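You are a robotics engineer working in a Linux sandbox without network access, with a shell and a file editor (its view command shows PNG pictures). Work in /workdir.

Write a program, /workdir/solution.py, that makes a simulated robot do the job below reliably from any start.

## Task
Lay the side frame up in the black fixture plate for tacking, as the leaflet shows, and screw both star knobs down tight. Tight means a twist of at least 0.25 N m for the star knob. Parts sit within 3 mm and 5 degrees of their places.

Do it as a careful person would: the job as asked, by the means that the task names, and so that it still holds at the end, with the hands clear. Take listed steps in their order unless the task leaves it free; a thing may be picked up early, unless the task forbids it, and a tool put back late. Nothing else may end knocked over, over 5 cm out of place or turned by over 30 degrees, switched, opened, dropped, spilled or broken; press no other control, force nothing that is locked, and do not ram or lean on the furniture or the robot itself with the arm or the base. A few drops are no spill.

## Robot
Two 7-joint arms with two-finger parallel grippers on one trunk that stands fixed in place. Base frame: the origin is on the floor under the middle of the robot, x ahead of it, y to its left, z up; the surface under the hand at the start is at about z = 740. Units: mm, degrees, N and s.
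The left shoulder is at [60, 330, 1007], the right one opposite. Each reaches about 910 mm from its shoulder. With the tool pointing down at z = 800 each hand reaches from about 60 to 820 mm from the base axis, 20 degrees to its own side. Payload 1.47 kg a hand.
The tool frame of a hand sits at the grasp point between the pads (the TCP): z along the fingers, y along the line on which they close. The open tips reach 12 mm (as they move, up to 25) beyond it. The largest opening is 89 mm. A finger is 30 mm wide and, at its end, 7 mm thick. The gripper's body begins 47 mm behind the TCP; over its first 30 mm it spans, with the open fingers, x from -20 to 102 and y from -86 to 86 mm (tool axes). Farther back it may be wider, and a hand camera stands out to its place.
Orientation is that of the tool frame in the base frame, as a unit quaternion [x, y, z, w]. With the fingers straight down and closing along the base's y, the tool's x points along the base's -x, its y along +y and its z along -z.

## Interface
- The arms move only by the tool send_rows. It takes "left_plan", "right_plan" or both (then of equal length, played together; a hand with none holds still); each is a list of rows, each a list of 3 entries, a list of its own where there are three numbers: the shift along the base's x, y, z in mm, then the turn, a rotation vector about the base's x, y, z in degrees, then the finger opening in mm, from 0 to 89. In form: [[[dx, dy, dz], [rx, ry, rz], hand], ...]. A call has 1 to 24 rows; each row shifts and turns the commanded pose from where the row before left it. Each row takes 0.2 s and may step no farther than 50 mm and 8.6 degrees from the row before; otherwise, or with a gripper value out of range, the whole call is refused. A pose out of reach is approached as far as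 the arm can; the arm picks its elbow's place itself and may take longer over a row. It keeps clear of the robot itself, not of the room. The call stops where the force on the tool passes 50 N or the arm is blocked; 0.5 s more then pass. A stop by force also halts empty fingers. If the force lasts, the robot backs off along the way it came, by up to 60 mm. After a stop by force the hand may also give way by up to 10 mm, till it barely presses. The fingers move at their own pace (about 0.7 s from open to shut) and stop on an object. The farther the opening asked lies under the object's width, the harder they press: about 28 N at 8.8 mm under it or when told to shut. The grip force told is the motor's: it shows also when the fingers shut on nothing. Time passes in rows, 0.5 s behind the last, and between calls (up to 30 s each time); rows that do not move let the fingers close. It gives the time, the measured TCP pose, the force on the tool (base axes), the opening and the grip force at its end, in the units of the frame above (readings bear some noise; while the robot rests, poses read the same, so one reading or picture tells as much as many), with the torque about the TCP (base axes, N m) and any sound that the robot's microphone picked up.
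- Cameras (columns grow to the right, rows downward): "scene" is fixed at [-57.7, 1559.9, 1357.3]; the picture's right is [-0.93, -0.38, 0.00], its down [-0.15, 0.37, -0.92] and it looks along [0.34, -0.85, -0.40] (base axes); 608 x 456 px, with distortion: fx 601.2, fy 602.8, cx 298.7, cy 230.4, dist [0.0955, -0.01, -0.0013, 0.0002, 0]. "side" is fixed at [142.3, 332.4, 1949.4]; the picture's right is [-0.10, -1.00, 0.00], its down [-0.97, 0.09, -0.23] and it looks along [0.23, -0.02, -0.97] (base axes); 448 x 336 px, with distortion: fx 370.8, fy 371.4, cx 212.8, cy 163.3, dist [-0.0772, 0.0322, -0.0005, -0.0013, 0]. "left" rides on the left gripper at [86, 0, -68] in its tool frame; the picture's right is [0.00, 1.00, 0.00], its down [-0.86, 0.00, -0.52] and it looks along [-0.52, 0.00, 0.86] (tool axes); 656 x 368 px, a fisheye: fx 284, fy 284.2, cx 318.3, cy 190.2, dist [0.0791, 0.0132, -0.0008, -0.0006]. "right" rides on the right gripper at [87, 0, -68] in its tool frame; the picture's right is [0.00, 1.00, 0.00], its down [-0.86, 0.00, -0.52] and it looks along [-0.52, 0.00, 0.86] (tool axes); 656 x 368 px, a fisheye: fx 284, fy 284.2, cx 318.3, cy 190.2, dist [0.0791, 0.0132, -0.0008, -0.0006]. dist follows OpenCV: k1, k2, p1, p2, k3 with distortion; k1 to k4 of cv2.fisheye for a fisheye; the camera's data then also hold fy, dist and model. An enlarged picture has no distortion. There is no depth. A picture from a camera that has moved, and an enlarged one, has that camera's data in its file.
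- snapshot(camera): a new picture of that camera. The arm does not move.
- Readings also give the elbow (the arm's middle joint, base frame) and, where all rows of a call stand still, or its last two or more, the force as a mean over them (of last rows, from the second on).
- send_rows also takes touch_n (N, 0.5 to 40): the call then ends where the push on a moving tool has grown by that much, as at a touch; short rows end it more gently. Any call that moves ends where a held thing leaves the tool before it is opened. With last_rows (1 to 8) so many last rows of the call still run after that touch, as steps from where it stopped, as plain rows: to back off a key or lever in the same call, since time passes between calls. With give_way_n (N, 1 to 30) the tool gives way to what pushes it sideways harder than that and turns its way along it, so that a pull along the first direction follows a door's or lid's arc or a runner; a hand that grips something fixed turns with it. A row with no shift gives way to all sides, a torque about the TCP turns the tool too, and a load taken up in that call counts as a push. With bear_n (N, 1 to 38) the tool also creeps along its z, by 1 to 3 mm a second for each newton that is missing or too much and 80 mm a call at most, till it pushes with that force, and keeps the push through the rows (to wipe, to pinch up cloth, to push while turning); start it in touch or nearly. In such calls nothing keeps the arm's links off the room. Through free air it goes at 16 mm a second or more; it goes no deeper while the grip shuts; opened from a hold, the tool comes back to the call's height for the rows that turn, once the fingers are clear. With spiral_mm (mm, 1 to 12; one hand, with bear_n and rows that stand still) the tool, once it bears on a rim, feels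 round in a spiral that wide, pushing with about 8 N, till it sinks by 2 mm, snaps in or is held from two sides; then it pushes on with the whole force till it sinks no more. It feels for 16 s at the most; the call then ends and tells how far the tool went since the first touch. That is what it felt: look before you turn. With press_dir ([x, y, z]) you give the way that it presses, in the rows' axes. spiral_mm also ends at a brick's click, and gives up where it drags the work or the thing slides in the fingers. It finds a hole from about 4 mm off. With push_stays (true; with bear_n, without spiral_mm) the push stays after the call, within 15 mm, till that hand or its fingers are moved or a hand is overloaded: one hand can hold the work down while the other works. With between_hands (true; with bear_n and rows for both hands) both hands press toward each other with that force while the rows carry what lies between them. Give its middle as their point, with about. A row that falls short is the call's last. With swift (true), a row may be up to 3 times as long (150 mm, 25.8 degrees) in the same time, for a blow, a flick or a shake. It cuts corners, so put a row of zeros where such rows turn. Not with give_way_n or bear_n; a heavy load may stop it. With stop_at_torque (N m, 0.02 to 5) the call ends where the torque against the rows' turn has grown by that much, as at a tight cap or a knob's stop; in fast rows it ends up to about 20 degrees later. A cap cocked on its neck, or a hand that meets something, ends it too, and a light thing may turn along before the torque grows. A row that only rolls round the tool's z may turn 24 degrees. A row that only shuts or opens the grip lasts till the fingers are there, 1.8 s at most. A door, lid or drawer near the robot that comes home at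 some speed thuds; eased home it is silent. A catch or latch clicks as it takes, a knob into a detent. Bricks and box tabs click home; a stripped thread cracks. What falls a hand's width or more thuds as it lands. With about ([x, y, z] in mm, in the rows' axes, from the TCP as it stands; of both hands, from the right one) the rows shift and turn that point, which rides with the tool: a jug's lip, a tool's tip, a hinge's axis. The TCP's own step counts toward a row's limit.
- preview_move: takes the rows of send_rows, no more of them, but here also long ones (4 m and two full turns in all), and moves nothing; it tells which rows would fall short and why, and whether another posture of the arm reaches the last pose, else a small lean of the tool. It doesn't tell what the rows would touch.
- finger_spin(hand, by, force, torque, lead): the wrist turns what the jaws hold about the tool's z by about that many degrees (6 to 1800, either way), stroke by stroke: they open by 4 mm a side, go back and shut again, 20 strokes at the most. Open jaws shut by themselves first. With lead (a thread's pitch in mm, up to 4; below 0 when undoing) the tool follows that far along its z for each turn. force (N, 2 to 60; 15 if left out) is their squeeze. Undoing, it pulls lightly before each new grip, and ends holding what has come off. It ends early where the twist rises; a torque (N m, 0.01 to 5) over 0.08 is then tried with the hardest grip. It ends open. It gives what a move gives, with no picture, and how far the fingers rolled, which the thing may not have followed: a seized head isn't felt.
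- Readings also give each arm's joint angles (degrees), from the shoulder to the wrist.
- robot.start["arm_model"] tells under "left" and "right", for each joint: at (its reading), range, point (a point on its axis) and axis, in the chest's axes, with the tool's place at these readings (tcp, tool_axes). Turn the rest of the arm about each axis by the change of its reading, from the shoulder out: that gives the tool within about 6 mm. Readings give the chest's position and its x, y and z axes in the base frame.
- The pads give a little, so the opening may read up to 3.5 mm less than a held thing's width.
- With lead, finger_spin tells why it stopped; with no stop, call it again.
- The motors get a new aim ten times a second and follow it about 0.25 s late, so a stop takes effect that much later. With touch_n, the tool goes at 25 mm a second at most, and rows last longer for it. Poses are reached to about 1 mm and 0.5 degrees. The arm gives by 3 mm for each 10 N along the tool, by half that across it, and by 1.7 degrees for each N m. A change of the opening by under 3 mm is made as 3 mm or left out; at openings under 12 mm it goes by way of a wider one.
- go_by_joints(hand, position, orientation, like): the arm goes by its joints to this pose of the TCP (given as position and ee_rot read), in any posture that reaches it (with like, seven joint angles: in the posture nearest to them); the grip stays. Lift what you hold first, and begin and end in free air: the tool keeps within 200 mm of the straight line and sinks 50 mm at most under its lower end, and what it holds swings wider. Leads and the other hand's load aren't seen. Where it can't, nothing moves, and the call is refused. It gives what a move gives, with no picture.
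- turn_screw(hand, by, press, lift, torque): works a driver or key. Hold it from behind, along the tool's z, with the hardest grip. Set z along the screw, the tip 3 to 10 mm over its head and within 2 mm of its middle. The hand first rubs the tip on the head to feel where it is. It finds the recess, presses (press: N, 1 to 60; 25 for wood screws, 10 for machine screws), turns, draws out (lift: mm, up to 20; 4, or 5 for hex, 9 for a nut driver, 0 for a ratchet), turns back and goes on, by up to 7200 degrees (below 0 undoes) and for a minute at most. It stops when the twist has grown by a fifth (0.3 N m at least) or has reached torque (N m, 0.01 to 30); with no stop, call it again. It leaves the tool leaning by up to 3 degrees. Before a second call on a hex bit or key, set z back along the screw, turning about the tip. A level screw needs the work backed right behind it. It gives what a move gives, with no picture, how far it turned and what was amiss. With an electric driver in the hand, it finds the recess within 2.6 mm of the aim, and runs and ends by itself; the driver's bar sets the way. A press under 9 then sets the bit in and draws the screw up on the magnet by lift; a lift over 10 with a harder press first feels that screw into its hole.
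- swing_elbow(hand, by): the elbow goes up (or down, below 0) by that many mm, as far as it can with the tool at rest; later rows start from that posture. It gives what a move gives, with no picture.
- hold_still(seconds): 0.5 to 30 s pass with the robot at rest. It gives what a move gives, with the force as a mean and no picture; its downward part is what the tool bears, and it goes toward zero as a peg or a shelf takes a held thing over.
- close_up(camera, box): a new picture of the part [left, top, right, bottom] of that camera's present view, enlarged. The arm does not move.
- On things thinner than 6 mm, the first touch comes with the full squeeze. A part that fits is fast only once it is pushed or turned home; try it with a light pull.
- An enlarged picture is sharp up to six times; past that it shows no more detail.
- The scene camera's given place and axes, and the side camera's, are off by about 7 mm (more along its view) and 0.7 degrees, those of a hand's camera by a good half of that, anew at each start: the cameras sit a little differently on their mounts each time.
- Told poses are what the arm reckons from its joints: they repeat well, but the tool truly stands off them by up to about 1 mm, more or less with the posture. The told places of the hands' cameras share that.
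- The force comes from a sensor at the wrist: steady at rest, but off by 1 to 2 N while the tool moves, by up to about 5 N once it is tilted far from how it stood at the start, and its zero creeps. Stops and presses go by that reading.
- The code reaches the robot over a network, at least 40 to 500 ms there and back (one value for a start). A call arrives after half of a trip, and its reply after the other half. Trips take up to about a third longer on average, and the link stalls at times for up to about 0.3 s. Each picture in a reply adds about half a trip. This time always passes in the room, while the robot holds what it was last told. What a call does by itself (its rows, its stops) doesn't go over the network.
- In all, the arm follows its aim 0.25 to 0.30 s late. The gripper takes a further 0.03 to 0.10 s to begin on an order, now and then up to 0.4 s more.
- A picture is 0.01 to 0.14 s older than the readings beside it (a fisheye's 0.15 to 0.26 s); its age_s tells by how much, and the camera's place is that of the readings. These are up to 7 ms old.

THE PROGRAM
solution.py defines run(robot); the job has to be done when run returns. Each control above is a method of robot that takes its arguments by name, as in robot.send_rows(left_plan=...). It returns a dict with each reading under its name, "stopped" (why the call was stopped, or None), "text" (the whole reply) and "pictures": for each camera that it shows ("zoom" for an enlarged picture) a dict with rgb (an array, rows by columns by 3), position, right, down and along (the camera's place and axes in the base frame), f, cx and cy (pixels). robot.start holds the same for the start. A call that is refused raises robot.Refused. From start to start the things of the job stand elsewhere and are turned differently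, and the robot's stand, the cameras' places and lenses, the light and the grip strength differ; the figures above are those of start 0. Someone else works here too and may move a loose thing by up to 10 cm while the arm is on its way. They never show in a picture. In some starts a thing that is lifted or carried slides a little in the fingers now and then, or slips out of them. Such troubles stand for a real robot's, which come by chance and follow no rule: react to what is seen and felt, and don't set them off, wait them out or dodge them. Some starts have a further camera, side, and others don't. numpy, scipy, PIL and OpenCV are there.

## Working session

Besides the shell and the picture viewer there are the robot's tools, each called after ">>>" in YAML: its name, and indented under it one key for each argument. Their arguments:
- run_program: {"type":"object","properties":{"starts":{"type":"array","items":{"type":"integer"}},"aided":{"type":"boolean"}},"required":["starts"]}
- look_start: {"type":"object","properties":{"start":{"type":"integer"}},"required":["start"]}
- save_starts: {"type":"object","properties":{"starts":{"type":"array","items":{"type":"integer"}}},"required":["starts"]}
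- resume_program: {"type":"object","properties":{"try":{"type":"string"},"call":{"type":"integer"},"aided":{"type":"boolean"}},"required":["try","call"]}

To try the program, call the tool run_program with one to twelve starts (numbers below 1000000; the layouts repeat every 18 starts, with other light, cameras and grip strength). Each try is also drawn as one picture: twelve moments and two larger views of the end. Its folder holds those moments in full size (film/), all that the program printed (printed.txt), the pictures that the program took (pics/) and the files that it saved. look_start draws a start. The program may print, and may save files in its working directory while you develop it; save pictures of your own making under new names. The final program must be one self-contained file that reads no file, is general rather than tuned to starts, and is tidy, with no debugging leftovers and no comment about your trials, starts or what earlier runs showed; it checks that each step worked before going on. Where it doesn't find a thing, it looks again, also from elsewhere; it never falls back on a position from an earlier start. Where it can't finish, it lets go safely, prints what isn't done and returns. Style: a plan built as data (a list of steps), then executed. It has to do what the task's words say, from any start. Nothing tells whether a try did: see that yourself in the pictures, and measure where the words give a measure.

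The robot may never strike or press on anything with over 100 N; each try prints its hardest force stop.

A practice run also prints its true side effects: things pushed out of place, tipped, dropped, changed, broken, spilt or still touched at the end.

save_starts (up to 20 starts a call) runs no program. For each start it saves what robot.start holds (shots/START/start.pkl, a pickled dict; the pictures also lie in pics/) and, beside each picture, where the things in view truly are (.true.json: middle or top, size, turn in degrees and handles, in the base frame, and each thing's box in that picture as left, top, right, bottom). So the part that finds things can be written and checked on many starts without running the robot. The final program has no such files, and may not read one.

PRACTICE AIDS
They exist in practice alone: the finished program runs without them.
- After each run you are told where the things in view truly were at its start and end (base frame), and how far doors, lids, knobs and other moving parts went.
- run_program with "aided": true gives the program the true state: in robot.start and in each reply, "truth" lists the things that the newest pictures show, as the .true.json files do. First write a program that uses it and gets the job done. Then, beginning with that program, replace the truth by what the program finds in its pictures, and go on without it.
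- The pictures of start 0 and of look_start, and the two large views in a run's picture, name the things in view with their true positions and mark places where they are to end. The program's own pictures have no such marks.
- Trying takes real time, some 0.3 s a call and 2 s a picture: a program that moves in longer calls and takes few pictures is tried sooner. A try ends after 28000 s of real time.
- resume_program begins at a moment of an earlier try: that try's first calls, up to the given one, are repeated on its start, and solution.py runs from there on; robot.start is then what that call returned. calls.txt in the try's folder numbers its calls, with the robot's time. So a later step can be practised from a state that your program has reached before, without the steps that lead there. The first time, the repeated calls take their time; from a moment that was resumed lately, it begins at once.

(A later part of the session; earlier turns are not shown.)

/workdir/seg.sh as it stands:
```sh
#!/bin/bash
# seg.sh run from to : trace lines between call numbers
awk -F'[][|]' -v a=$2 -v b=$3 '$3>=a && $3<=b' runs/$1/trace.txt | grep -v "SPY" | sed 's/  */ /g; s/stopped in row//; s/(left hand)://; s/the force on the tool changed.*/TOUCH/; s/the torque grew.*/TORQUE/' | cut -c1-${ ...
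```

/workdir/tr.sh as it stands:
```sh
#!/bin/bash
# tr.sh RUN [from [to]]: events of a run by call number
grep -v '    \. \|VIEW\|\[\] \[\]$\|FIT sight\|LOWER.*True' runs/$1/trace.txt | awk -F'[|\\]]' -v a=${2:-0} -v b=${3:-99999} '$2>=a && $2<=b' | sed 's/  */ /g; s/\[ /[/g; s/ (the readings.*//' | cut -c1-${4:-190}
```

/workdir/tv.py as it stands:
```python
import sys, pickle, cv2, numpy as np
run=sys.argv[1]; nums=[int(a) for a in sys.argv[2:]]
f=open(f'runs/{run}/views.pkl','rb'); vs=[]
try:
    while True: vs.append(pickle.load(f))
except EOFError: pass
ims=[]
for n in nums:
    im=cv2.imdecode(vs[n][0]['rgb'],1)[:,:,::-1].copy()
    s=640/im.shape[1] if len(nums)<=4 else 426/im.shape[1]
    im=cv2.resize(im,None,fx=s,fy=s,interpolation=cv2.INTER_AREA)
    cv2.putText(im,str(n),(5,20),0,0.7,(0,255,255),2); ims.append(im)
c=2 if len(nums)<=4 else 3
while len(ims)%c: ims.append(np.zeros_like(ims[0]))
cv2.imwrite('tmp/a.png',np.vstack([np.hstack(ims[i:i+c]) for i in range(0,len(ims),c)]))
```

```bash
cd /workdir && ./seg.sh 023_start40 108 122 200; ./tr.sh 023_start40 119 470 | head -50;  ./seg.sh 023_start40 462 472 200
```

```text
[236|108] . l [521.5 393. 872.4 149.9 27.2] J [-53 -2 42 142 47 26 -82] F [0.1, 0.1, -0.6] M [0.03, -0.04, 0.02] gap 9.9 
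[238|109] . l [521.6 393.2 841.7 149.8 26.9] J [-52 4 42 142 48 20 -84] F [-0.2, 0.0, -0.4] M [0.05, -0.06, 0.04] gap 9.9 
[239|110] . l [521.9 393.1 842.4 149.9 26.9] J [-52 4 42 142 48 20 -84] F [-0.2, -0.1, -0.4] M [0.07, -0.06, 0.04] gap 9.9 
[240|111] . l [521.9 393.1 842.4 149.9 26.9] J [-52 4 42 142 48 20 -84] F [-0.1, 0.1, -0.7] M [0.03, -0.07, 0.03] gap 9.9 
[241|112] . l [522.1 391.8 842.2 150. 26.9] J [-52 4 43 142 48 20 -83] F [0.0, -0.2, -0.5] M [0.07, -0.03, 0.04] gap 9.9 
[242|113] . l [521.9 391.9 843.8 149.9 26.9] J [-52 4 42 142 47 20 -83] F [-0.1, 0.0, -0.6] M [0.04, -0.06, 0.02] gap 9.9 
[243|114] . l [522. 391.8 843.9 150. 26.9] J [-52 4 43 142 47 20 -83] F [-0.3, 0.0, 0.1] M [0.05, -0.08, 0.03] gap 17.6 
[243|114] INJECTED at seat pin [522. 391.8 843.9 150. 26.9]
[243|114] TROUBLE the pin was dropped over its seat for a test
[245|115] . l [521.7 391.7 875.3 150. 26.9] J [-52 -2 42 142 46 26 -80] F [0.0, -0.1, -0.3] M [0.04, -0.07, 0.03] gap 17.6 
[246|116] . l [508.2 401.1 873. 149.8 20.4] J [-54 -3 42 141 33 30 -70] F [-0.3, 0.0, 0.3] M [0.04, -0.07, 0.03] gap 17.6 
[248|117] . l [508.3 401. 873. 149.8 20.4] J [-54 -3 42 141 33 30 -70] F [-0.3, 0.0, 0.2] M [0.04, -0.09, 0.03] gap 88.3 
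[248|118] VIEW 24
[248|118] FIT sight PIN view 24 d [-0.45 0.39 0. 0. 0. 0. ] sup [0.69 1. ]
[248|118] TROUBLE the pin is not in its place
[254|119] . l [ 518.2 402.2 1009. -62.3 19.8] J [-52 7 54 105 -23 82 126] F [0.0, -0.1, 0.3] M [-0.02, 0.02, 0.0] gap 88.3 
[256|120] . l [ 518.4 402.2 1008.8 -62.5 19.6] J [ 0 4 0 106 -18 80 122] F [0.1, -0.1, 0.1] M [-0.02, 0.04, 0.0] gap 88.8 
[257|121] . l [ 518.5 402.3 1008.9 -62.5 19.6] J [ -1 4 0 106 -18 80 122] F [-0.1, 0.0, 0.2] M [-0.04, 0.01, 0.0] gap 88.8 
[257|122] VIEW 25
[271|130] FIND pin [] [0.37, 0.15, 0.13, 0.11, 0.08, 0.07]
[271|130] SPOT pin [25, 26, 27] [520.79 386.91 770. ]
[286|138] FIND pin [] [0.3, 0.27, 0.18, 0.18, 0.18, 0.05]
[286|138] ANY pin [28, 29, 30, 31] spot [520.79 386.91 770. ] sure 0.35 mid [524.63 391.05 806.16] z [-0.01 0.03 1. ] truth locating pin [525.0, 390.0, 789.0] 0
[286|138] ANY pin [28, 29, 30, 31] spot [520.79 386.91 770. ] sure 0.35 mid [524.97 391.06 806.12] z [0.02 0.02 1. ] truth locating pin [525.0, 390.0, 789.0] 0
[286|138] SPOT pin [25, 26, 27] None
[312|146] FIND pin [] [0.22, 0.17, 0.14, 0.08, 0.07, 0.05]
[312|146] SPOT pin [32, 33, 34] None
[312|146] SPOT pin [32, 33, 34] None
[331|157] FIND pin [] [0.33, 0.26, 0.24, 0.23, 0.14, 0.14]
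[331|157] SPOT pin [35, 36, 37] [641.19 250.26 778. ]
[349|167] FIND pin [] [0.2, 0.16, 0.15, 0.14, 0.13, 0.11]
[349|167] ANY pin [38, 39, 40, 41] spot [641.19 250.26 778. ] sure 0.26 mid [606.27 188.4 861.34] z [0.35 -0.15 0.92] truth locating pin [685.0, 110.0, 789.0] 0
[349|167] ANY pin [38, 39, 40, 41] spot [641.19 250.26 778. ] sure 0.22 mid [604.04 184.71 853.3 ] z [0.38 0.92 0.04] truth locating pin [685.0, 110.0, 789.0] 0
[349|167] SPOT pin [35, 36, 37] [601.19 278.26 800. ]
[384|178] FIND pin [] [0.29, 0.18, 0.18, 0.14, 0.11, 0.1]
[384|178] ANY pin [42, 43, 44, 45] spot [601.19 278.26 800. ] sure 0.24 mid [605.23 225.42 804.51] z [-0.17 0.39 0.91] truth locating pin [685.0, 110.0, 789.0] 0
[384|178] ANY pin [42, 43, 44, 45] spot [601.19 278.26 800. ] sure 0.21 mid [597.96 229.5 804.33] z [-0.34 0.62 0.71] truth locating pin [685.0, 110.0, 789.0] 0
[411|186] FIND pin [] [0.32, 0.27, 0.24, 0.21, 0.18, 0.1]
[411|186] SPOT pin [46, 47, 48] None
[411|186] SPOT pin [46, 47, 48] None
[435|197] FIND pin [] [0.27, 0.22, 0.17, 0.16, 0.12, 0.11]
[435|197] SPOT pin [49, 50, 51] None
[435|197] SPOT pin [49, 50, 51] None
[455|206] FIND pin [] [0.28, 0.16, 0.13, 0.13, 0.12, 0.11]
[455|206] SPOT pin [52, 53, 54] [465.45 414.42 769. ]
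[474|216] FIND pin [] [0.61, 0.45, 0.35, 0.22, 0.2, 0.14]
[474|216] ANY pin [55, 56, 57, 58] spot [465.45 414.42 769. ] sure 0.29 mid [523.9 390.57 807.22] z [0.11 -0.08 0.99] truth locating pin [525.0, 390.0, 789.0] 0
[474|216] ANY pin [55, 56, 57, 58] spot [465.45 414.42 769. ] sure 0.28 mid [511.9 406.68 775.6 ] z [-0.59 0.81 0.02] truth locating pin [525.0, 390.0, 789.0] 0
[474|216] SPOT pin [52, 53, 54] [565.45 406.42 770. ]
[503|225] FIND pin [] [0.41, 0.23, 0.2, 0.16, 0.12, 0.1]
[503|225] ANY pin [59, 60, 61, 62] spot [565.45 406.42 770. ] sure 0.31 mid [544.6 398.03 777.39] z [0.93 0.35 0.1 ] truth locating pin [525.0, 390.0, 789.0] 0
[503|225] ANY pin [59, 60, 61, 62] spot [565.45 406.42 770. ] sure 0.3 mid [543.81 397.05 777.32] z [0.94 0.31 0.1 ] truth locating pin [525.0, 390.0, 789.0] 0
[528|235] FIND pin [] [0.38, 0.29, 0.23, 0.12, 0.04, 0.04]
[528|235] SPOT pin [63, 64, 65] None
[528|235] SPOT pin [63, 64, 65] None
[544|245] FIND pin [] [0.26, 0.17, 0.16, 0.1, 0.1, 0.08]
[544|245] SPOT pin [66, 67, 68] None
[544|245] SPOT pin [66, 67, 68] None
[559|255] FIND pin [] [0.22, 0.22, 0.16, 0.14, 0.07, 0.04]
[559|255] SPOT pin [69, 70, 71] [701.49 440.06 785. ]
[579|265] FIND pin [] [0.41, 0.4, 0.31, 0.19, 0.1, 0.09]
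[579|265] ANY pin [72, 73, 74, 75] spot [701.49 440.06 785. ] sure 0.22 mid [624.9 407.9 805.65] z [-0.18 -0.46 0.87] truth locating pin [685.0, 390.0, 789.0] 0
[579|265] ANY pin [72, 73, 74, 75] spot [701.49 440.06 785. ] sure 0.23 mid [616.45 410.47 807.92] z [0.01 -0.58 0.82] truth locating pin [685.0, 390.0, 789.0] 0
[579|265] SPOT pin [69, 70, 71] [673.49 400.06 770. ]
[617|280] FIND pin [] [0.29, 0.17, 0.17, 0.12, 0.1, 0.07]
[617|280] ANY pin [76, 77, 78, 79] spot [673.49 400.06 770. ] sure 0.25 mid [731.64 314.37 765.3 ] z [-0.42 0.88 0.21] truth thrust collar [744.0, 292.0, 746.0] 0
[617|280] ANY pin [76, 77, 78, 79] spot [673.49 400.06 770. ] sure 0.26 mid [733.5 315.32 763.57] z [-0.37 0.91 0.19] truth thrust collar [744.0, 292.0, 746.0] 0
[644|290] FIND pin [] [0.26, 0.22, 0.15, 0.13, 0.13, 0.11]
[644|290] SPOT pin [80, 81, 82] None
[1015|462] . l [ 637.6 -259.4 868.5 134.9 38.4] J [ 42 58 6 62 -11 22 7] F [-0.1, -0.8, 0.0] M [0.17, -0.07, 0.09] gap 21.6 
[1019|463] . l [ 636.7 -259.5 806.1 135.3 37.8] J [ 42 65 5 60 -11 18 8] F [-0.1, -0.7, 0.2] M [0.17, -0.07, 0.09] gap 21.1 
[1020|464] . l [ 636.6 -259.5 806.2 135.3 37.8] J [ 42 65 5 60 -11 18 8] F [-0.3, -0.8, 0.2] M [0.17, -0.09, 0.1] gap 21.1 
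[1021|465] . l [ 637.5 -259.3 806.3 134.9 37.8] J [ 42 65 6 59 -11 18 7] F [-0.4, -0.7, 0.3] M [0.17, -0.09, 0.1] gap 21.6 
[1022|466] . l [ 636.8 -259.7 806.1 135. 38.2] J [ 42 65 5 60 -12 17 7] F [-0.3, -0.7, 0.4] M [0.18, -0.07, 0.08] gap 21.6 
[1023|467] . l [ 637.3 -259.1 806. 135. 38.2] J [ 42 65 5 60 -12 17 7] F [-0.4, -0.7, 0.2] M [0.15, -0.11, 0.09] gap 9.9 
[1024|468] . l [ 636.5 -259.3 834.6 135. 38.2] J [ 42 62 6 61 -11 20 7] F [0.0, -0.8, -0.6] M [0.17, -0.06, 0.08] gap 9.9 
[1030|469] . l [ 552. 352.3 926.4 -155.9 38.2] J [ 61 -14 -63 141 -75 25 85] F [0.0, 0.0, -0.8] M [0.05, -0.05, 0.06] gap 9.9 
[1032|470] . l [ 523.4 384. 879.5 -150.4 38.3] J [ 56 -8 -64 145 -88 19 101] F [0.1, -5.2, 17.4] M [-0.01, -0.03, 0.11] gap 9.9 
[1032|470] SHORT [ 520.1 387.6 871. -150.1 38. ] 5 " [0.8, -334.0, 1299.2]\nleft joints allow a turn about the tool's z of: [270.0, -70.0]\nchest position: [-0.2, -0.2, 1006.9]\nchest axes: [[1.0, 0.0
[1032|470] TROUBLE the left hand did not get through: it bears on something
[1032|470] DRIVE the left hand did not get through: it bears on something goal [ 520.1 387.6 871. -150.1 38. ] n 28 [ -9.85 -2.72 0. 145.66 -86.32 12.23 102.31]
[1033|471] . l [ 523.2 384.2 879.5 -150.4 38.4] J [ 56 -8 -64 145 -88 19 101] F [2.6, -4.7, 9.8] M [-0.09, -0.21, 0.08] gap 9.9 
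[1040|472] . l [581. 411. 890.9 115.8 37.6] J [-92 59 82 118 -30 47 -64] F [-0.4, -1.1, -0.7] M [0.19, -0.09, 0.08] gap 9.9 
[1040|472] SHORT [583.7 408.7 895.2 115.6 38.1] 24 "_elbow: [2.0, -334.0, 1299.2]\nleft joints allow a turn about the tool's z of: [130.0, -280.0]\nchest position: [0.1, -0.0, 1006.9]\nchest axes: [[1
```

```bash
cd /workdir && cat src/h_plan.py src/g_bench.py
```

```text
# ---------------------------------------------------------------- the plan

@dataclass(eq=False)
class Part:
    """How a kind of part is taken where it stands flat."""
    shape: Shape
    width: float           # between the pads
    spots: list            # (cost, x, y, height of the fingertips, yaw of the tool) in its own frame
    tilts: tuple
    entry: float = 0.0     # how far above its place it first meets the pin, stud or hole
    gives: tuple = ()      # (cost, yaw, roll): turns that the shutting fingers may give it
    slack: float = 0.0     # how much farther than other parts it can slide down between the pads

    @cached_property
    def grips(self):
        """(cost, the tool's pose in the part's frame, the part's pose when it is set down); the first is wanted."""
        grips, back = [], frame(z=15 - fingertip(self.width))
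        for (cost, x, y, low, yaw), tilt in product(self.spots, self.tilts):
            z = low + 15 * (np.cos(np.radians(tilt)) + abs(np.sin(np.radians(tilt))))
            grips.append((cost + abs(tilt) / 3 + 3 * (tilt < 0), pointing_down(x, y, z, yaw, tilt) @ back, np.eye(4)))
        return grips

    def reaches(self, grip):
        """The poses from which the shutting fingers bring the part into this grip, each with a cost."""
        tip = frame(*apply(grip, [0, 0, fingertip(self.width)]), heading(grip))
        for cost, yaw, roll in ((0, 0, 0), *self.gives):
            lift = (self.width / 2 + 10) * abs(np.sin(np.radians(roll)))
            yield cost, frame(z=lift, yaw=yaw) @ tip @ frame(roll=roll) @ inverse(tip) @ grip


@dataclass(eq=False)
class Pinch(Part):
    """How a part is taken where it lies tipped; a spot is (cost, x, y, z, yaw, roll) between the pads."""
    tilts: tuple = tuple(range(-170, 180, 10))
    leans: tuple = (0, 20, 40)     # how far from upright it may be set down
    depths: tuple = (12, 7, 3)     # how far the fingertips reach beyond the spot
    sides: tuple = (0, 10, -10)    # how far the pads' middle lies beside it

    @cached_property
    def grips(self):
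        grips, tip, hand = [], fingertip(self.width), hand_cloud(self.width, self.width + 6)
        for (cost, *spot, yaw, roll), tilt, depth, side in product(self.spots, self.tilts, self.depths, self.sides):
            grip = frame(*spot, yaw, roll=roll) @ DOWN @ frame(pitch=tilt) @ frame(side, 0, depth - tip)
            x, y, z = apply(inverse(grip), self.shape.points).T
            cost += max(self.depths) - depth + abs(side) / 2
            if np.any((abs(x) < 17) & (z < tip + 1) & (abs(y) > self.width / 2 + 2.5) | (abs(x) < 115) & (z < -42)):
                continue
            slant = np.degrees(np.arccos(np.clip(-grip[2, 2], -1, 1)))
            for left in self.leans:
                rest = nudge(np.r_[0, 0, 0, left * unit(np.cross(UP, grip[:3, 2]))])
                rest = raised(rest, -apply(rest, self.shape.corners)[:, 2].min())
                if abs(slant - left) < 52 and apply(rest @ grip, hand)[:, 2].min() > 1.5:
                    grips.append((cost + abs(slant - left) / 8 + left / 2, grip, rest))
                    break
        return grips


def along(low, *offsets):
    """Spots along a part's x axis; a positive offset leaves its middle on the camera's side."""
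    return [(cost, offset, 0, low, 0) for cost, offset in ((0, 0), *offsets)]


def across(z, offsets=(0,), yaws=(0,), rolls=(0,)):
    return [(abs(x) / 3, x, 0, z, yaw, roll) for x, yaw, roll in product(offsets, yaws, rolls)]


ROLLS = ((14, 0, 10), (14, 0, -10))
PINS = Part(PIN, 10, [(0, 0, 0, 38, 0), (3, 0, 0, 47, 0)], (0, 15, -15, 27, -27, 38), 18, slack=18)
RAILS = Part(RAIL, 40, along(18, (8, 15), (8, -15)), (0, 12, -12, 24), 58, ROLLS)
TUBES = Part(TUBE, 40, along(20, (1, -22), (2, 22), (6, -36)), (0, 12, -12, 24, -24), 40, ROLLS)
GUSSETS = Part(GUSSET, 4, [(abs(y) / 5, 31.9, y, 5.5, yaw) for y in (0, 15, -15) for yaw in (90, -90)],
               (0, 10, -10, 20, -20), 18)
BARS = Part(BAR, 22, along(2.5, (8, 18), (10, -18), (18, 35), (35, 55)), (0, 10, -10, 20, -20, 30, 40), 36, ROLLS)
COLLARS = Part(COLLAR, 25, along(2.5, (4, 7), (4, -7), (12, 10), (12, -10)), (0, 10, -10, 19, -19, -27), 22)
KNOBS = Part(KNOB, 38.3, along(4, (4, 6), (4, -6)), (0, 10, -10, 20, -20, -28), 0,
             ((4, 12, 0), (4, -12, 0), (7, 22, 0), (7, -22, 0)))
HANDLING = {part.shape: part for part in (PINS, RAILS, TUBES, GUSSETS, BARS, COLLARS, KNOBS)}

PINCHES = [Pinch(PIN, 22, across(22), leans=(0, 97)),
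           Pinch(PIN, 10, [(z / 8, 0, 0, z, 0, 0) for z in (35, 45, 55, 70)], leans=(0, 97)),
           Pinch(PIN, 12, [(10, 0, 0, 8, 0, 0)], leans=(97,)),
           Pinch(RAIL, 40, across(20, (0, 20, -20, 40, -40), rolls=(0, 90)), depths=(4, -2, -8), sides=(0,)),
           Pinch(TUBE, 40, across(20, (0, 20, -20, 40, -40), rolls=(0, 90)), depths=(4, -2, -8), sides=(0,)),
           Pinch(GUSSET, 4, [(abs(y) / 5, 31.9, y, 18, yaw, 0) for y in (0, 20, -20) for yaw in (90, -90)]),
           Pinch(BAR, 22, across(7, (0, 20, -20, 40, -40, 60, -60)), depths=(8, 4, 1), sides=(0,)),
           Pinch(BAR, 14, across(7, (0, 20, -20, 40, -40), rolls=(90,)), depths=(4, 0, -4), sides=(0,)),
           Pinch(COLLAR, 25, across(6)),
           Pinch(COLLAR, 12, across(6, rolls=(90,)), sides=(0,)),
           Pinch(KNOB, 40, across(17, yaws=(0, 30)), leans=(0, 15, 48, 90))]


@dataclass(eq=False)
class Step:
    """A part goes to its place in the plate's frame; a knob is then screwed down by travel."""
    part: Part
    place: np.ndarray
    travel: float = 0.0

    def __str__(self):
        return f"{self.part.shape.name} ({self.place[0, 3]:.0f}, {self.place[1, 3]:.0f})"


PLAN = ([Step(PINS, frame(80 * x, 140 * y, 7)) for x, y in CORNERS]
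        + [Step(RAILS, frame(x, 0, 33, 90)) for x in (80, -80)]
        + [Step(TUBES, frame(0, y, 33)) for y in SEATS]
        + [Step(GUSSETS, frame(80 * x, 140 * y, 73, np.degrees(np.arctan2(-y, -x)))) for x, y in CORNERS]
        + [Step(BARS, frame(0, y, 73)) for y in STUDS]
        + [Step(COLLARS, frame(0, y, 87)) for y in STUDS]
        + [Step(KNOBS, frame(0, y, 109), travel=10) for y in STUDS])
# The gussets can still swing on their pins, so they are looked over once more at the end.
LOOK_OVER = [step for step in PLAN if step.part is GUSSETS]
# Large parts are looked for first, so that their ends and corners are not taken for small ones.
STOCK = {part: sum(step.part is part for step in PLAN) for part in (RAILS, TUBES, GUSSETS, BARS, COLLARS, KNOBS, PINS)}


# ---------------------------------------------------------------- ways to take and lay a part

CROWDING = {-1: np.inf, 0: 40, 1.5: 14, 3: 5, 6: 1.5, 9: 0, 21: 0}  # the cost of a margin round the fingers
AWKWARD = 22  # the cost from which a detour may pay
DETOUR = 14
DRAG = 120


@dataclass
class Move:
    """One way to take a thing and bring it to a seat."""
    cost: float
    hand: Hand
    thing: Thing
    part: Part                # None if the thing is not gripped, but dragged
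    reach: np.ndarray         # the tool's pose in the thing's frame, as it lies
    grip: np.ndarray          # the same, once it is held
    opening: float
    seat: np.ndarray          # the thing's pose when it is let go; for a mere pick, relative to what it stands on
    release: float = 0.0
    step: Step = None         # the step that it completes, unless it only sets the thing aside


def cheapest(moves):
    return min(filter(None, moves), key=lambda move: move.cost, default=None)


def cost_of(move):
    return move.cost if move else np.inf


def finger_room(part, tool, relief):
    """The cost of opening and shutting the fingers at this pose, and the opening to use."""
    return min((extra + CROWDING[relief.room(apply(tool, hand_cloud(part.width, part.width + play)))],
                part.width + play) for extra, play in ((0, 11), (4, 6)))


def alike(shape, pose):
    """All the poses in which the thing would look the same."""
    return [pose @ frame(yaw=yaw) for yaw in np.arange(0, 360, shape.period or 15)]


def backed_off(tool):
    """The pose just above the tool's from which it can come down without moving across the pads."""
    way = UP - tool[2, 1] * tool[:3, 1]
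    return frame(*25 * way / way[2]) @ tool


def can_work_at(hand, tool, relief):
    """Whether the hand reaches this pose, and can open wide above it."""
    lift = relief.lift(apply(tool, hand_cloud(Hand.WIDE)))
    return lift < 130 < hand.chain.headroom(tool) and hand.chain.solve(tool) is not None


def picks(hand, thing, relief, centred=False):
    """The ways for this hand to take the thing, the cheapest first."""
    shape, moves = thing.shape, []
    parts = [part for part in PINCHES if part.shape is shape] if thing.tipped else [HANDLING[shape]]
    grips = [(part, cost + extra, reach, grip, rest) for part in parts for cost, grip, rest in part.grips
             for extra, reach in part.reaches(grip)
             if not (centred and lean(grip) + apart(grip, np.eye(4)) > 1)]
    for (part, cost, reach, grip, rest), turn in product(grips, alike(shape, np.eye(4))):
        tool = thing.pose @ turn @ reach
        if tool[2, 2] < -0.52 and abs(tool[2, 1]) < 0.45 and hand.chain.headroom(tool) > 130:
            crowding, opening = finger_room(part, tool, relief)
            cost += crowding + abs(hand.chain.roll_for(tool)) / 100
            cost += thing.tipped * (lean(tool) / 8 + 30 * abs(tool[2, 1]))
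            cost += DETOUR * sum(distance(tool, snag) < 35 for snag in hand.snags)
            moves.append(Move(cost, hand, thing, part, turn @ reach, grip, opening, rest))
    return (move for move in sorted(moves, key=cost_of)
            if move.cost < np.inf and can_work_at(hand, thing.pose @ move.reach, relief))


def best_move(hand, thing, places, relief, step=None):
    """The cheapest way for this hand to bring the thing to one of the places, or None."""
    to_screw, chain, best = bool(step and step.travel), hand.chain, None
    for pick in islice(picks(hand, thing, relief, to_screw), 400):
        if pick.cost >= cost_of(best):
            break
        roll = 130 * chain.sense if to_screw else chain.roll_for(thing.pose @ pick.reach)
        for place in places:
            seat = place @ pick.seat
            tool = seat @ pick.grip
            cost = pick.cost + abs(chain.roll_for(tool) - roll) / (10 if to_screw else 150)
            if not step:  # a part that stays tipped is best taken up again if it points across the arm
                cost += apart(seat, thing.pose) / 100 + 30 * abs(seat[:2, 2] @ unit(seat[:2, 3] - chain.shoulder[:2]))
            if cost < cost_of(best) and chain.headroom(tool) > 130:
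                crowding, release = finger_room(pick.part, tool, relief)
                if cost + crowding < cost_of(best) and can_work_at(hand, tool, relief):
                    best = replace(pick, cost=cost + crowding, seat=seat, release=release, step=step)
    return best


def drags(hand, thing, relief, opening=6):
    """Ways to slide the thing off with the fingertips on top of it, the shortest first."""
    body, (x, y, _) = apply(thing.pose, thing.shape.points), apply(thing.pose, thing.shape.middle)
    z = body[np.argsort(np.linalg.norm(body[:, :2] - [x, y], axis=1))[:16], 2].max()

    def is_free(tool):
        return relief.room(apply(tool, hand_cloud(opening))) >= 0

    tools = [pointing_down(x, y, z, yaw, tilt) @ frame(15 * np.sign(tilt), 0, -fingertip(opening))
             for tilt, yaw in product((0, 15, -15, 30, -30), range(0, 360, 15))]
    tools = [tool for tool in tools if is_free(tool) and can_work_at(hand, tool, relief)]
    for length, way in product((30, 55, 90, 140), range(0, 360, 15)):
        shifts = [frame(*along * frame(yaw=way)[:2, 0]) for along in range(5, length + 1, 5)]
        seat = shifts[-1] @ thing.pose
        if within(relief.outline, seat[:3, 3]) > 50 and all(
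                np.all(relief.height(apply(shift, body)) < body[:, 2] + 3) for shift in shifts):
            for tool in sorted(tools, key=lambda tool: abs(wrap(heading(tool) - way, 180)) + lean(tool)):
                if all(is_free(shift @ tool) for shift in shifts) and can_work_at(hand, shifts[-1] @ tool, relief):
                    reach = inverse(thing.pose) @ tool
                    yield Move(DRAG + length / 10, hand, thing, None, reach, reach, opening, seat)
                    break


# ---------------------------------------------------------------- the bench

class Bench:
    """What is known to stand where."""

    def __init__(self, hands):
        self.fixed = [Thing(COLUMN, frame(*hand.chain.shoulder[:2], BENCH)) for hand in hands]
        self.loose = []
        self.leads = []  # points near which a missing part was last known to be
        self.outline = None

    def relief(self, without=(), adding=()):
        return Relief([thing for thing in (*self.fixed, *self.loose, *adding) if thing not in without], self.outline)

    def map_outline(self, views):
        chart = Chart([100, -800], [1100, 1100], 4)
        green = ndimage.binary_opening(chart.picture(views, "green", BENCH) > 0.6, iterations=3)
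        labels, _ = ndimage.label(green)
        top = np.argwhere(labels == np.argmax(np.bincount(labels[green])))
        self.outline = cv2.convexHull((chart.low + chart.step * top).astype(np.float32))[:, 0]

    def forget(self, thing):
        self.fixed, self.loose = ([other for other in things if other is not thing]
                                  for things in (self.fixed, self.loose))

    def lose(self, thing):
        """Forgets a thing, so that it is looked for anew from where it was."""
        self.forget(thing)
        self.leads.append(apply(thing.pose, thing.shape.middle))

    def strike_off(self, views):
        """Forgets the loose things that ought to be in plain view, but are not there; tells whether it did."""
        count = len(self.loose)
        for thing in self.loose:
            edges, spread = thing.shape.edges, leeway(thing.shape, 5)
            plain = [view for view in views if unit(view.pose[:3, 3] - thing.pose[:3, 3])[2] > 0.8
                     and support([view], edges, thing.pose)[1] > 0.55 and not thing.tipped]
            if plain and all(support([view], edges, fit([view], edges, thing.pose, spread))[0] < 0.4 for view in plain):
                self.lose(thing)
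        return len(self.loose) < count

    def find(self, views, shape, count):
        """Up to count things of this shape, not yet known, that stand freely on the bench."""
        chart = Chart(self.outline.min(axis=0) - 60, self.outline.max(axis=0) + 60, 2)
        taken = [solid for thing in self.fixed + self.loose for solid in thing.solids]
        peaks = [pose for _, pose in candidates(views, shape, chart, taken) if within(self.outline, pose[:3, 3]) > -15]
        results = [examine(views, shape, pose) for pose in peaks[:count + 6]]
        found = []
        for sureness, pose in sorted(results, key=lambda result: -result[0]):
            if sureness > 0.55 and len(found) < count:
                if self.relief(adding=found).height(apply(pose, shape.edges[:, 0])).max() < BENCH + 2:
                    found.append(Thing(shape, pose))
        return found

    def masks(self, views, shape):
        return [strangeness(view, self.fixed + self.loose, self.outline, shape.tints[0]) for view in views]

    def strange_spot(self, views, shape, centre, but):
        """Where the views most plainly show something unknown of the shape's colour, or None."""
        points, strange = strange_points(views, self.masks(views, shape), self.relief(), centre, 300)
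        strange -= np.linalg.norm(points[:, :2] - centre[:2], axis=1) / 1500
        for spot in but:
            strange[np.linalg.norm(points[:, :2] - spot[:2], axis=1) < 45] = 0
        return points[np.argmax(strange)] if strange.max() > 0.45 else None

    def find_fallen(self, views, shape, spot):
        """The thing of this shape that lies about the spot in any pose, or None."""
        masks, relief = self.masks(views, shape), self.relief()
        pose, sureness = max((fit_any_pose(views, masks, shape, relief, spot) for _ in range(2)), key=lambda fit: fit[1])
        if sureness < 0.35:
            return None
        flat = frame(*pose[:2, 3], BENCH, heading(pose))
        is_flat = np.linalg.norm(apply(pose, shape.corners) - apply(flat, shape.corners), axis=1).max() < 4
        return Thing(shape, flat) if is_flat else Thing(shape, pose, tipped=True)
```

```bash
cd /workdir && ./tr.sh 023_start45 | grep "INJECTED\|TROUBLE\|STEP star" | head -40
```

```text
[234|122] INJECTED at seat pin [421.8 288.3 847.7 -150. 26.9]
[234|122] TROUBLE the pin was dropped over its seat for a test
[241|128] TROUBLE the pin is not in its place
[404|202] INJECTED at seat pin [427. 12.3 847.3 -149.9 0.2]
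[404|202] TROUBLE the pin was dropped over its seat for a test
[521|270] INJECTED at seat rail [425.7 148.7 887.2 90. 0.3]
[521|270] TROUBLE the rail was dropped over its seat for a test
[705|379] INJECTED at seat gusset [562.7 267.4 881.3 135. 0.1]
[705|379] TROUBLE the gusset was dropped over its seat for a test
[978|540] INJECTED at seat collar [504.9 213. 887.4 179.7 0.1]
[978|540] TROUBLE the collar was dropped over its seat for a test
[1055|584] STEP star knob (0, 62)
[1190|663] STEP star knob (0, -62)
[1230|684] TROUBLE the fingers did not shut on the star knob
[1259|698] TROUBLE the star knob is not in its place
[1418|768] TROUBLE the fingers did not shut on the star knob
[1915|1019] TROUBLE no star knob can be taken
[2354|1240] TROUBLE no star knob can be taken
[2791|1461] TROUBLE no star knob can be taken
[2991|1559] TROUBLE the fingers did not shut on the star knob
[3078|1595] TROUBLE the fingers did not shut on the star knob
[3540|1830] TROUBLE no star knob can be taken
[3662|1877] TROUBLE the fingers did not shut on the star knob
[3777|1923] TROUBLE the fingers did not shut on the star knob
[3843|1956] TROUBLE the fingers did not shut on the star knob
[3930|1994] TROUBLE the fingers did not shut on the star knob
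[4275|2155] TROUBLE the fingers did not shut on the star knob
[4275|2155] TROUBLE too many tries at the star knob (0, -62)
```

```bash
cd /workdir && ./seg.sh 023_start45 663 700 170 | grep -v VIEW; ./tr.sh 023_start45 699 770; ls runs/023_start45 runs/023_start45/film
```

```text
[1190|663] FIT sight KNOB view 87 d [ -0.16 0.29 0. 0. 0. -12.41] sup [0.53 0.6 ]
[1190|663] STEP star knob (0, -62)
[1193|664] . l [332. 348.4 873.3 120.7 31.2] J [ -3 -40 -24 171 23 44 -98] F [0.0, -0.6, 1.0] M [0.14, 0.07, 0.04] gap 88.8 
[1194|665] . l [331.9 348.4 873.7 120.7 31.2] J [ -24 -36 -1 169 40 51 -111] F [0.0, -0.3, 1.0] M [0.11, 0.08, 0.03] gap 88.8 
[1195|666] . l [331.9 348.4 873.7 120.7 31.2] J [ -23 -36 -1 169 40 51 -111] F [0.0, -0.3, 1.0] M [0.11, 0.08, 0.03] gap 88.8 
[1195|667] FIT refit KNOB view 88 d [-0.81 -0.02 0. 0. 0. 0.28] sup [0.85 0.6 ]
[1195|667] MOVE star knob left direct 3.5 pick [ 351.1 315.5 768.1 -167.1 0. ] 49.3 put [504.6 88.5 877.1 -60. 0. ] 49.3
[1199|668] . l [ 351.4 315.5 823.1 -166.9 0.1] J [-40 -27 48 162 31 41 -7] F [0.2, -0.4, 1.1] M [0.06, 0.06, 0.02] gap 88.8 
[1199|669] FIT refit KNOB view 89 d [-0.38 -0.49 0. 0. 0. 3.84] sup [0.56 0.6 ]
[1200|670] . l [ 350.2 314.8 823. -163.6 0.1] J [-40 -28 49 162 32 42 -4] F [-0.4, -0.5, 0.8] M [0.07, -0.03, 0.02] gap 88.8 
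[1201|671] . l [ 350.2 314.7 822.9 -163.4 0.1] J [-41 -28 49 162 32 42 -4] F [0.0, -0.4, 0.7] M [0.06, 0.03, 0.02] gap 48.7 
[1205|672] . l [ 351.1 314.5 768. -163.4 0. ] J [-49 -12 58 164 25 24 2] F [-0.1, 0.0, 0.8] M [0.01, 0.02, 0.03] gap 48.7 
[1206|673] . l [ 351. 314.5 768.1 -162.9 0.1] J [-49 -12 58 164 25 24 3] F [-0.1, -0.2, 0.8] M [0.03, 0.02, 0.03] gap 48.7 
[1207|674] . l [ 351.1 314.6 768.2 -162.9 0.1] J [-49 -12 58 164 25 24 2] F [-0.2, -0.1, 1.1] M [0.02, 0.02, 0.02] gap 38.4 
[1208|675] . l [ 351.8 314.9 804. -162.9 0.1] J [-43 -23 53 163 32 36 -3] F [-0.1, -0.3, 0.1] M [0.05, 0.02, 0.02] gap 38.4 
[1214|676] . l [403.6 185.5 870.1 -83.4 0.5] J [-49 -30 70 143 36 54 92] F [-0.4, -0.3, 0.8] M [0.04, -0.02, 0.02] gap 38.4 
[1217|677] . l [504.5 89.2 899.4 -59.9 0.3] J [-85 -35 103 113 38 64 122] F [-0.2, -0.7, 0.4] M [0.1, 0.0, 0.02] gap 38.4 
[1218|678] . l [504.7 88.8 886.1 -59.9 0.3] J [-86 -36 104 114 39 63 121] F [-0.1, -0.6, 0.8] M [0.08, 0.02, 0.02] gap 38.4 
[1220|679] . l [505.4 88.9 877.4 -59.9 0.3] J [-87 -37 106 114 40 62 121] F [-0.3, -0.5, 1.0] M [0.1, 0.0, 0.02] gap 38.4  7  TOUCH
[1220|679] LOWER star knob True off [0.14 0.92 0.2 0.14 0.21 0.12]
[1223|680] . l [504.9 89. 876.7 60. 0.1] J [-116 -16 143 116 12 51 -100] F [0.1, -0.2, 2.8] M [0.08, 0.05, 0.02] gap 38.0 
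[1224|681] . l [504.1 89.2 876.3 59.6 0.2] J [-116 -16 143 117 12 51 -101] F [0.2, -0.6, 1.2] M [0.09, 0.06, 0.02] gap 52.5 
[1227|682] . l [504.9 90. 876.6 -59.6 0.3] J [-87 -36 106 114 40 61 121] F [0.3, -0.7, 0.1] M [0.14, 0.06, 0.03] gap 52.5 
[1228|683] . l [505.2 88.6 876.2 -59.9 0.1] J [-87 -36 106 114 40 61 120] F [0.0, -0.5, 0.5] M [0.08, 0.03, 0.03] gap 52.5 
[1230|684] . l [504.9 88.6 876. -59.9 0.5] J [-87 -36 106 114 40 62 121] F [0.2, -0.4, 0.9] M [0.06, 0.06, 0.03] gap 26.5 
[1230|684] TROUBLE the fingers did not shut on the star knob
[1231|685] . l [504.6 89. 903.7 -60. 0.3] J [-85 -35 102 112 38 65 122] F [-0.1, -0.6, 0.7] M [0.1, 0.02, 0.02] gap 26.5 
[1233|686] . l [514.5 71.7 966.9 -60.2 19.9] J [-101 -46 109 80 28 96 130] F [0.1, -0.7, 0.5] M [0.08, 0.03, 0.01] gap 26.5 
[1236|687] . l [515. 71.5 966.4 -60.3 19.9] J [ 34 26 0 81 -8 91 154] F [-0.2, -1.1, 0.7] M [0.12, -0.01, -0.01] gap 26.5 
[1237|688] . l [514.8 71.6 966.8 -60.2 19.7] J [ 34 26 0 81 -8 91 154] F [-0.2, -1.0, 0.6] M [0.12, -0.01, -0.01] gap 26.5 
[1239|689] . l [514.8 71.6 966.8 -60.2 19.7] J [ 34 26 0 81 -8 91 154] F [-0.2, -1.1, 0.8] M [0.12, -0.01, -0.01] gap 88.8 
[1239|690] FIT sight KNOB view 90 d [-2.06 2.88 -0. 0. 0. 4.47] sup [0.31 0.6 ]
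[1245|691] . l [547.4 29. 969.1 114.4 9.7] J [ 6 15 27 102 -2 56 -34] F [-0.1, -0.1, 0.6] M [0.03, 0.02, 0.03] gap 88.8 
[1248|692] . l [497.7 84.4 969.4 29.9 4.9] J [ -5 10 35 106 -1 68 -120] F [-0.2, -0.6, 0.8] M [0.1, -0.02, 0.02] gap 88.8 
[1249|693] . l [497.8 84.3 969. 30. 5.1] J [ 27 8 1 106 4 68 -124] F [0.0, -0.4, 0.8] M [0.06, 0.02, 0.02] gap 88.8 
[1250|694] . l [497.5 84.8 969.2 30. 5. ] J [ 27 8 1 106 4 68 -124] F [0.1, -0.3, 0.8] M [0.04, 0.05, 0.02] gap 88.8 
[1250|695] FIT sight KNOB view 91 d [-4.21 -1.89 -0. 0. 0. 6.34] sup [0.28 0.6 ]
[1256|696] . l [ 530.3 95.6 969.3 -145.2 5. ] J [ 37 9 -9 106 -3 62 64] F [0.2, -0.5, 0.9] M [0.07, 0.07, 0.03] gap 88.8 
[1259|697] . l [500.3 95.4 969. -59.8 4.8] J [ 41 9 -13 105 0 70 149] F [0.4, -0.6, 0.5] M [0.08, 0.08, 0.02] gap 88.8 
[1259|698] FIT sight KNOB view 92 d [-10.48 3.22 0. 0. 0. -10.04] sup [0.32 0.6 ]
[1259|698] TROUBLE the star knob is not in its place
[1262|699] . l [ 507. 101.2 1010.2 -98.7 20.3] J [ 48 12 -14 96 -16 82 119] F [0.1, -1.0, 0.3] M [0.13, 0.05, 0.03] gap 88.8 
[1274|708] SPOT star knob [93, 94, 95] None
[1274|708] SPOT star knob [93, 94, 95] None
[1296|719] SPOT star knob [96, 97, 98] None
[1296|719] SPOT star knob [96, 97, 98] None
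[1315|728] SPOT star knob [99, 100, 101] [712.69 -25.5 745. ]
[1341|743] ANY star knob [102, 103, 104, 105] spot [712.69 -25.5 745. ] sure 0.34 mid [735.63 55.08 800.97] z [-0.81 -0.13 0.58] truth locating pin [585.0, 11.0, 789.0] 0
[1341|743] ANY star knob [102, 103, 104, 105] spot [712.69 -25.5 745. ] sure 0.34 mid [735.79 53.77 800.85] z [-0.8 0.13 0.59] truth locating pin [585.0, 11.0, 789.0] 0
[1341|743] SPOT star knob [99, 100, 101] [712.69 26.5 755. ]
[1391|761] FIND star knob [] [0.15, 0.0]
[1391|761] ANY star knob [106, 107, 108, 109] spot [712.69 26.5 755. ] sure 0.35 mid [740.16 54.85 810.08] z [-0.82 0.25 0.52] truth locating pin [585.0, 11.0, 789.0] 0
[1391|761] ANY star knob [106, 107, 108, 109] spot [712.69 26.5 755. ] sure 0.36 mid [733.21 55.96 792.26] z [-0.73 0.16 0.66] truth locating pin [585.0, 11.0, 789.0] 0
[1391|761] MOVE star knob left ASIDE 43.1 pick [711.2 60.6 809.3 173.2 28.8] 51 put [573.1 398.9 780.2 -150. 20. ] 51
[1418|768] TROUBLE the fingers did not shut on the star knob
runs/023_start45:
bench.pkl
calls.txt
fallen.pkl
film
film.png
fits.pkl
pics
printed.txt
solution.py
trace.txt
views.pkl

runs/023_start45/film:
00_0s.png
01_76s.png
02_201s.png
03_428s.png
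04_823s.png
05_1129s.png
06_1410s.png
07_1928s.png
08_2636s.png
09_3239s.png
10_3794s.png
11_4284s.png
```

```bash
cd /workdir && python tv.py 023_start45 89 90 91 92 && grep -n "^68[0-5]\b" runs/023_start45/calls.txt | cut -c1-250; cat runs/023_start45/printed.txt | tail -8 | cut -c1-300
```

```text
680:680 1227.2 s send_rows
681:681 1228.1 s send_rows
682:682 1229.7 s send_rows
683:683 1231.2 s send_rows
684:684 1232.9 s send_rows
685:685 1236.5 s go_by_joints
star knob (0, -62): the fingers did not shut on the star knob
star knob (0, -62): no star knob can be taken
star knob (0, -62): the fingers did not shut on the star knob
star knob (0, -62): the fingers did not shut on the star knob
star knob (0, -62): the fingers did not shut on the star knob
star knob (0, -62): the fingers did not shut on the star knob
star knob (0, -62): the fingers did not shut on the star knob
Stopped: too many tries at the star knob (0, -62). Not done: star knob (0, -62), gusset (80, 140), gusset (80, -140), gusset (-80, 140), gusset (-80, -140)
```

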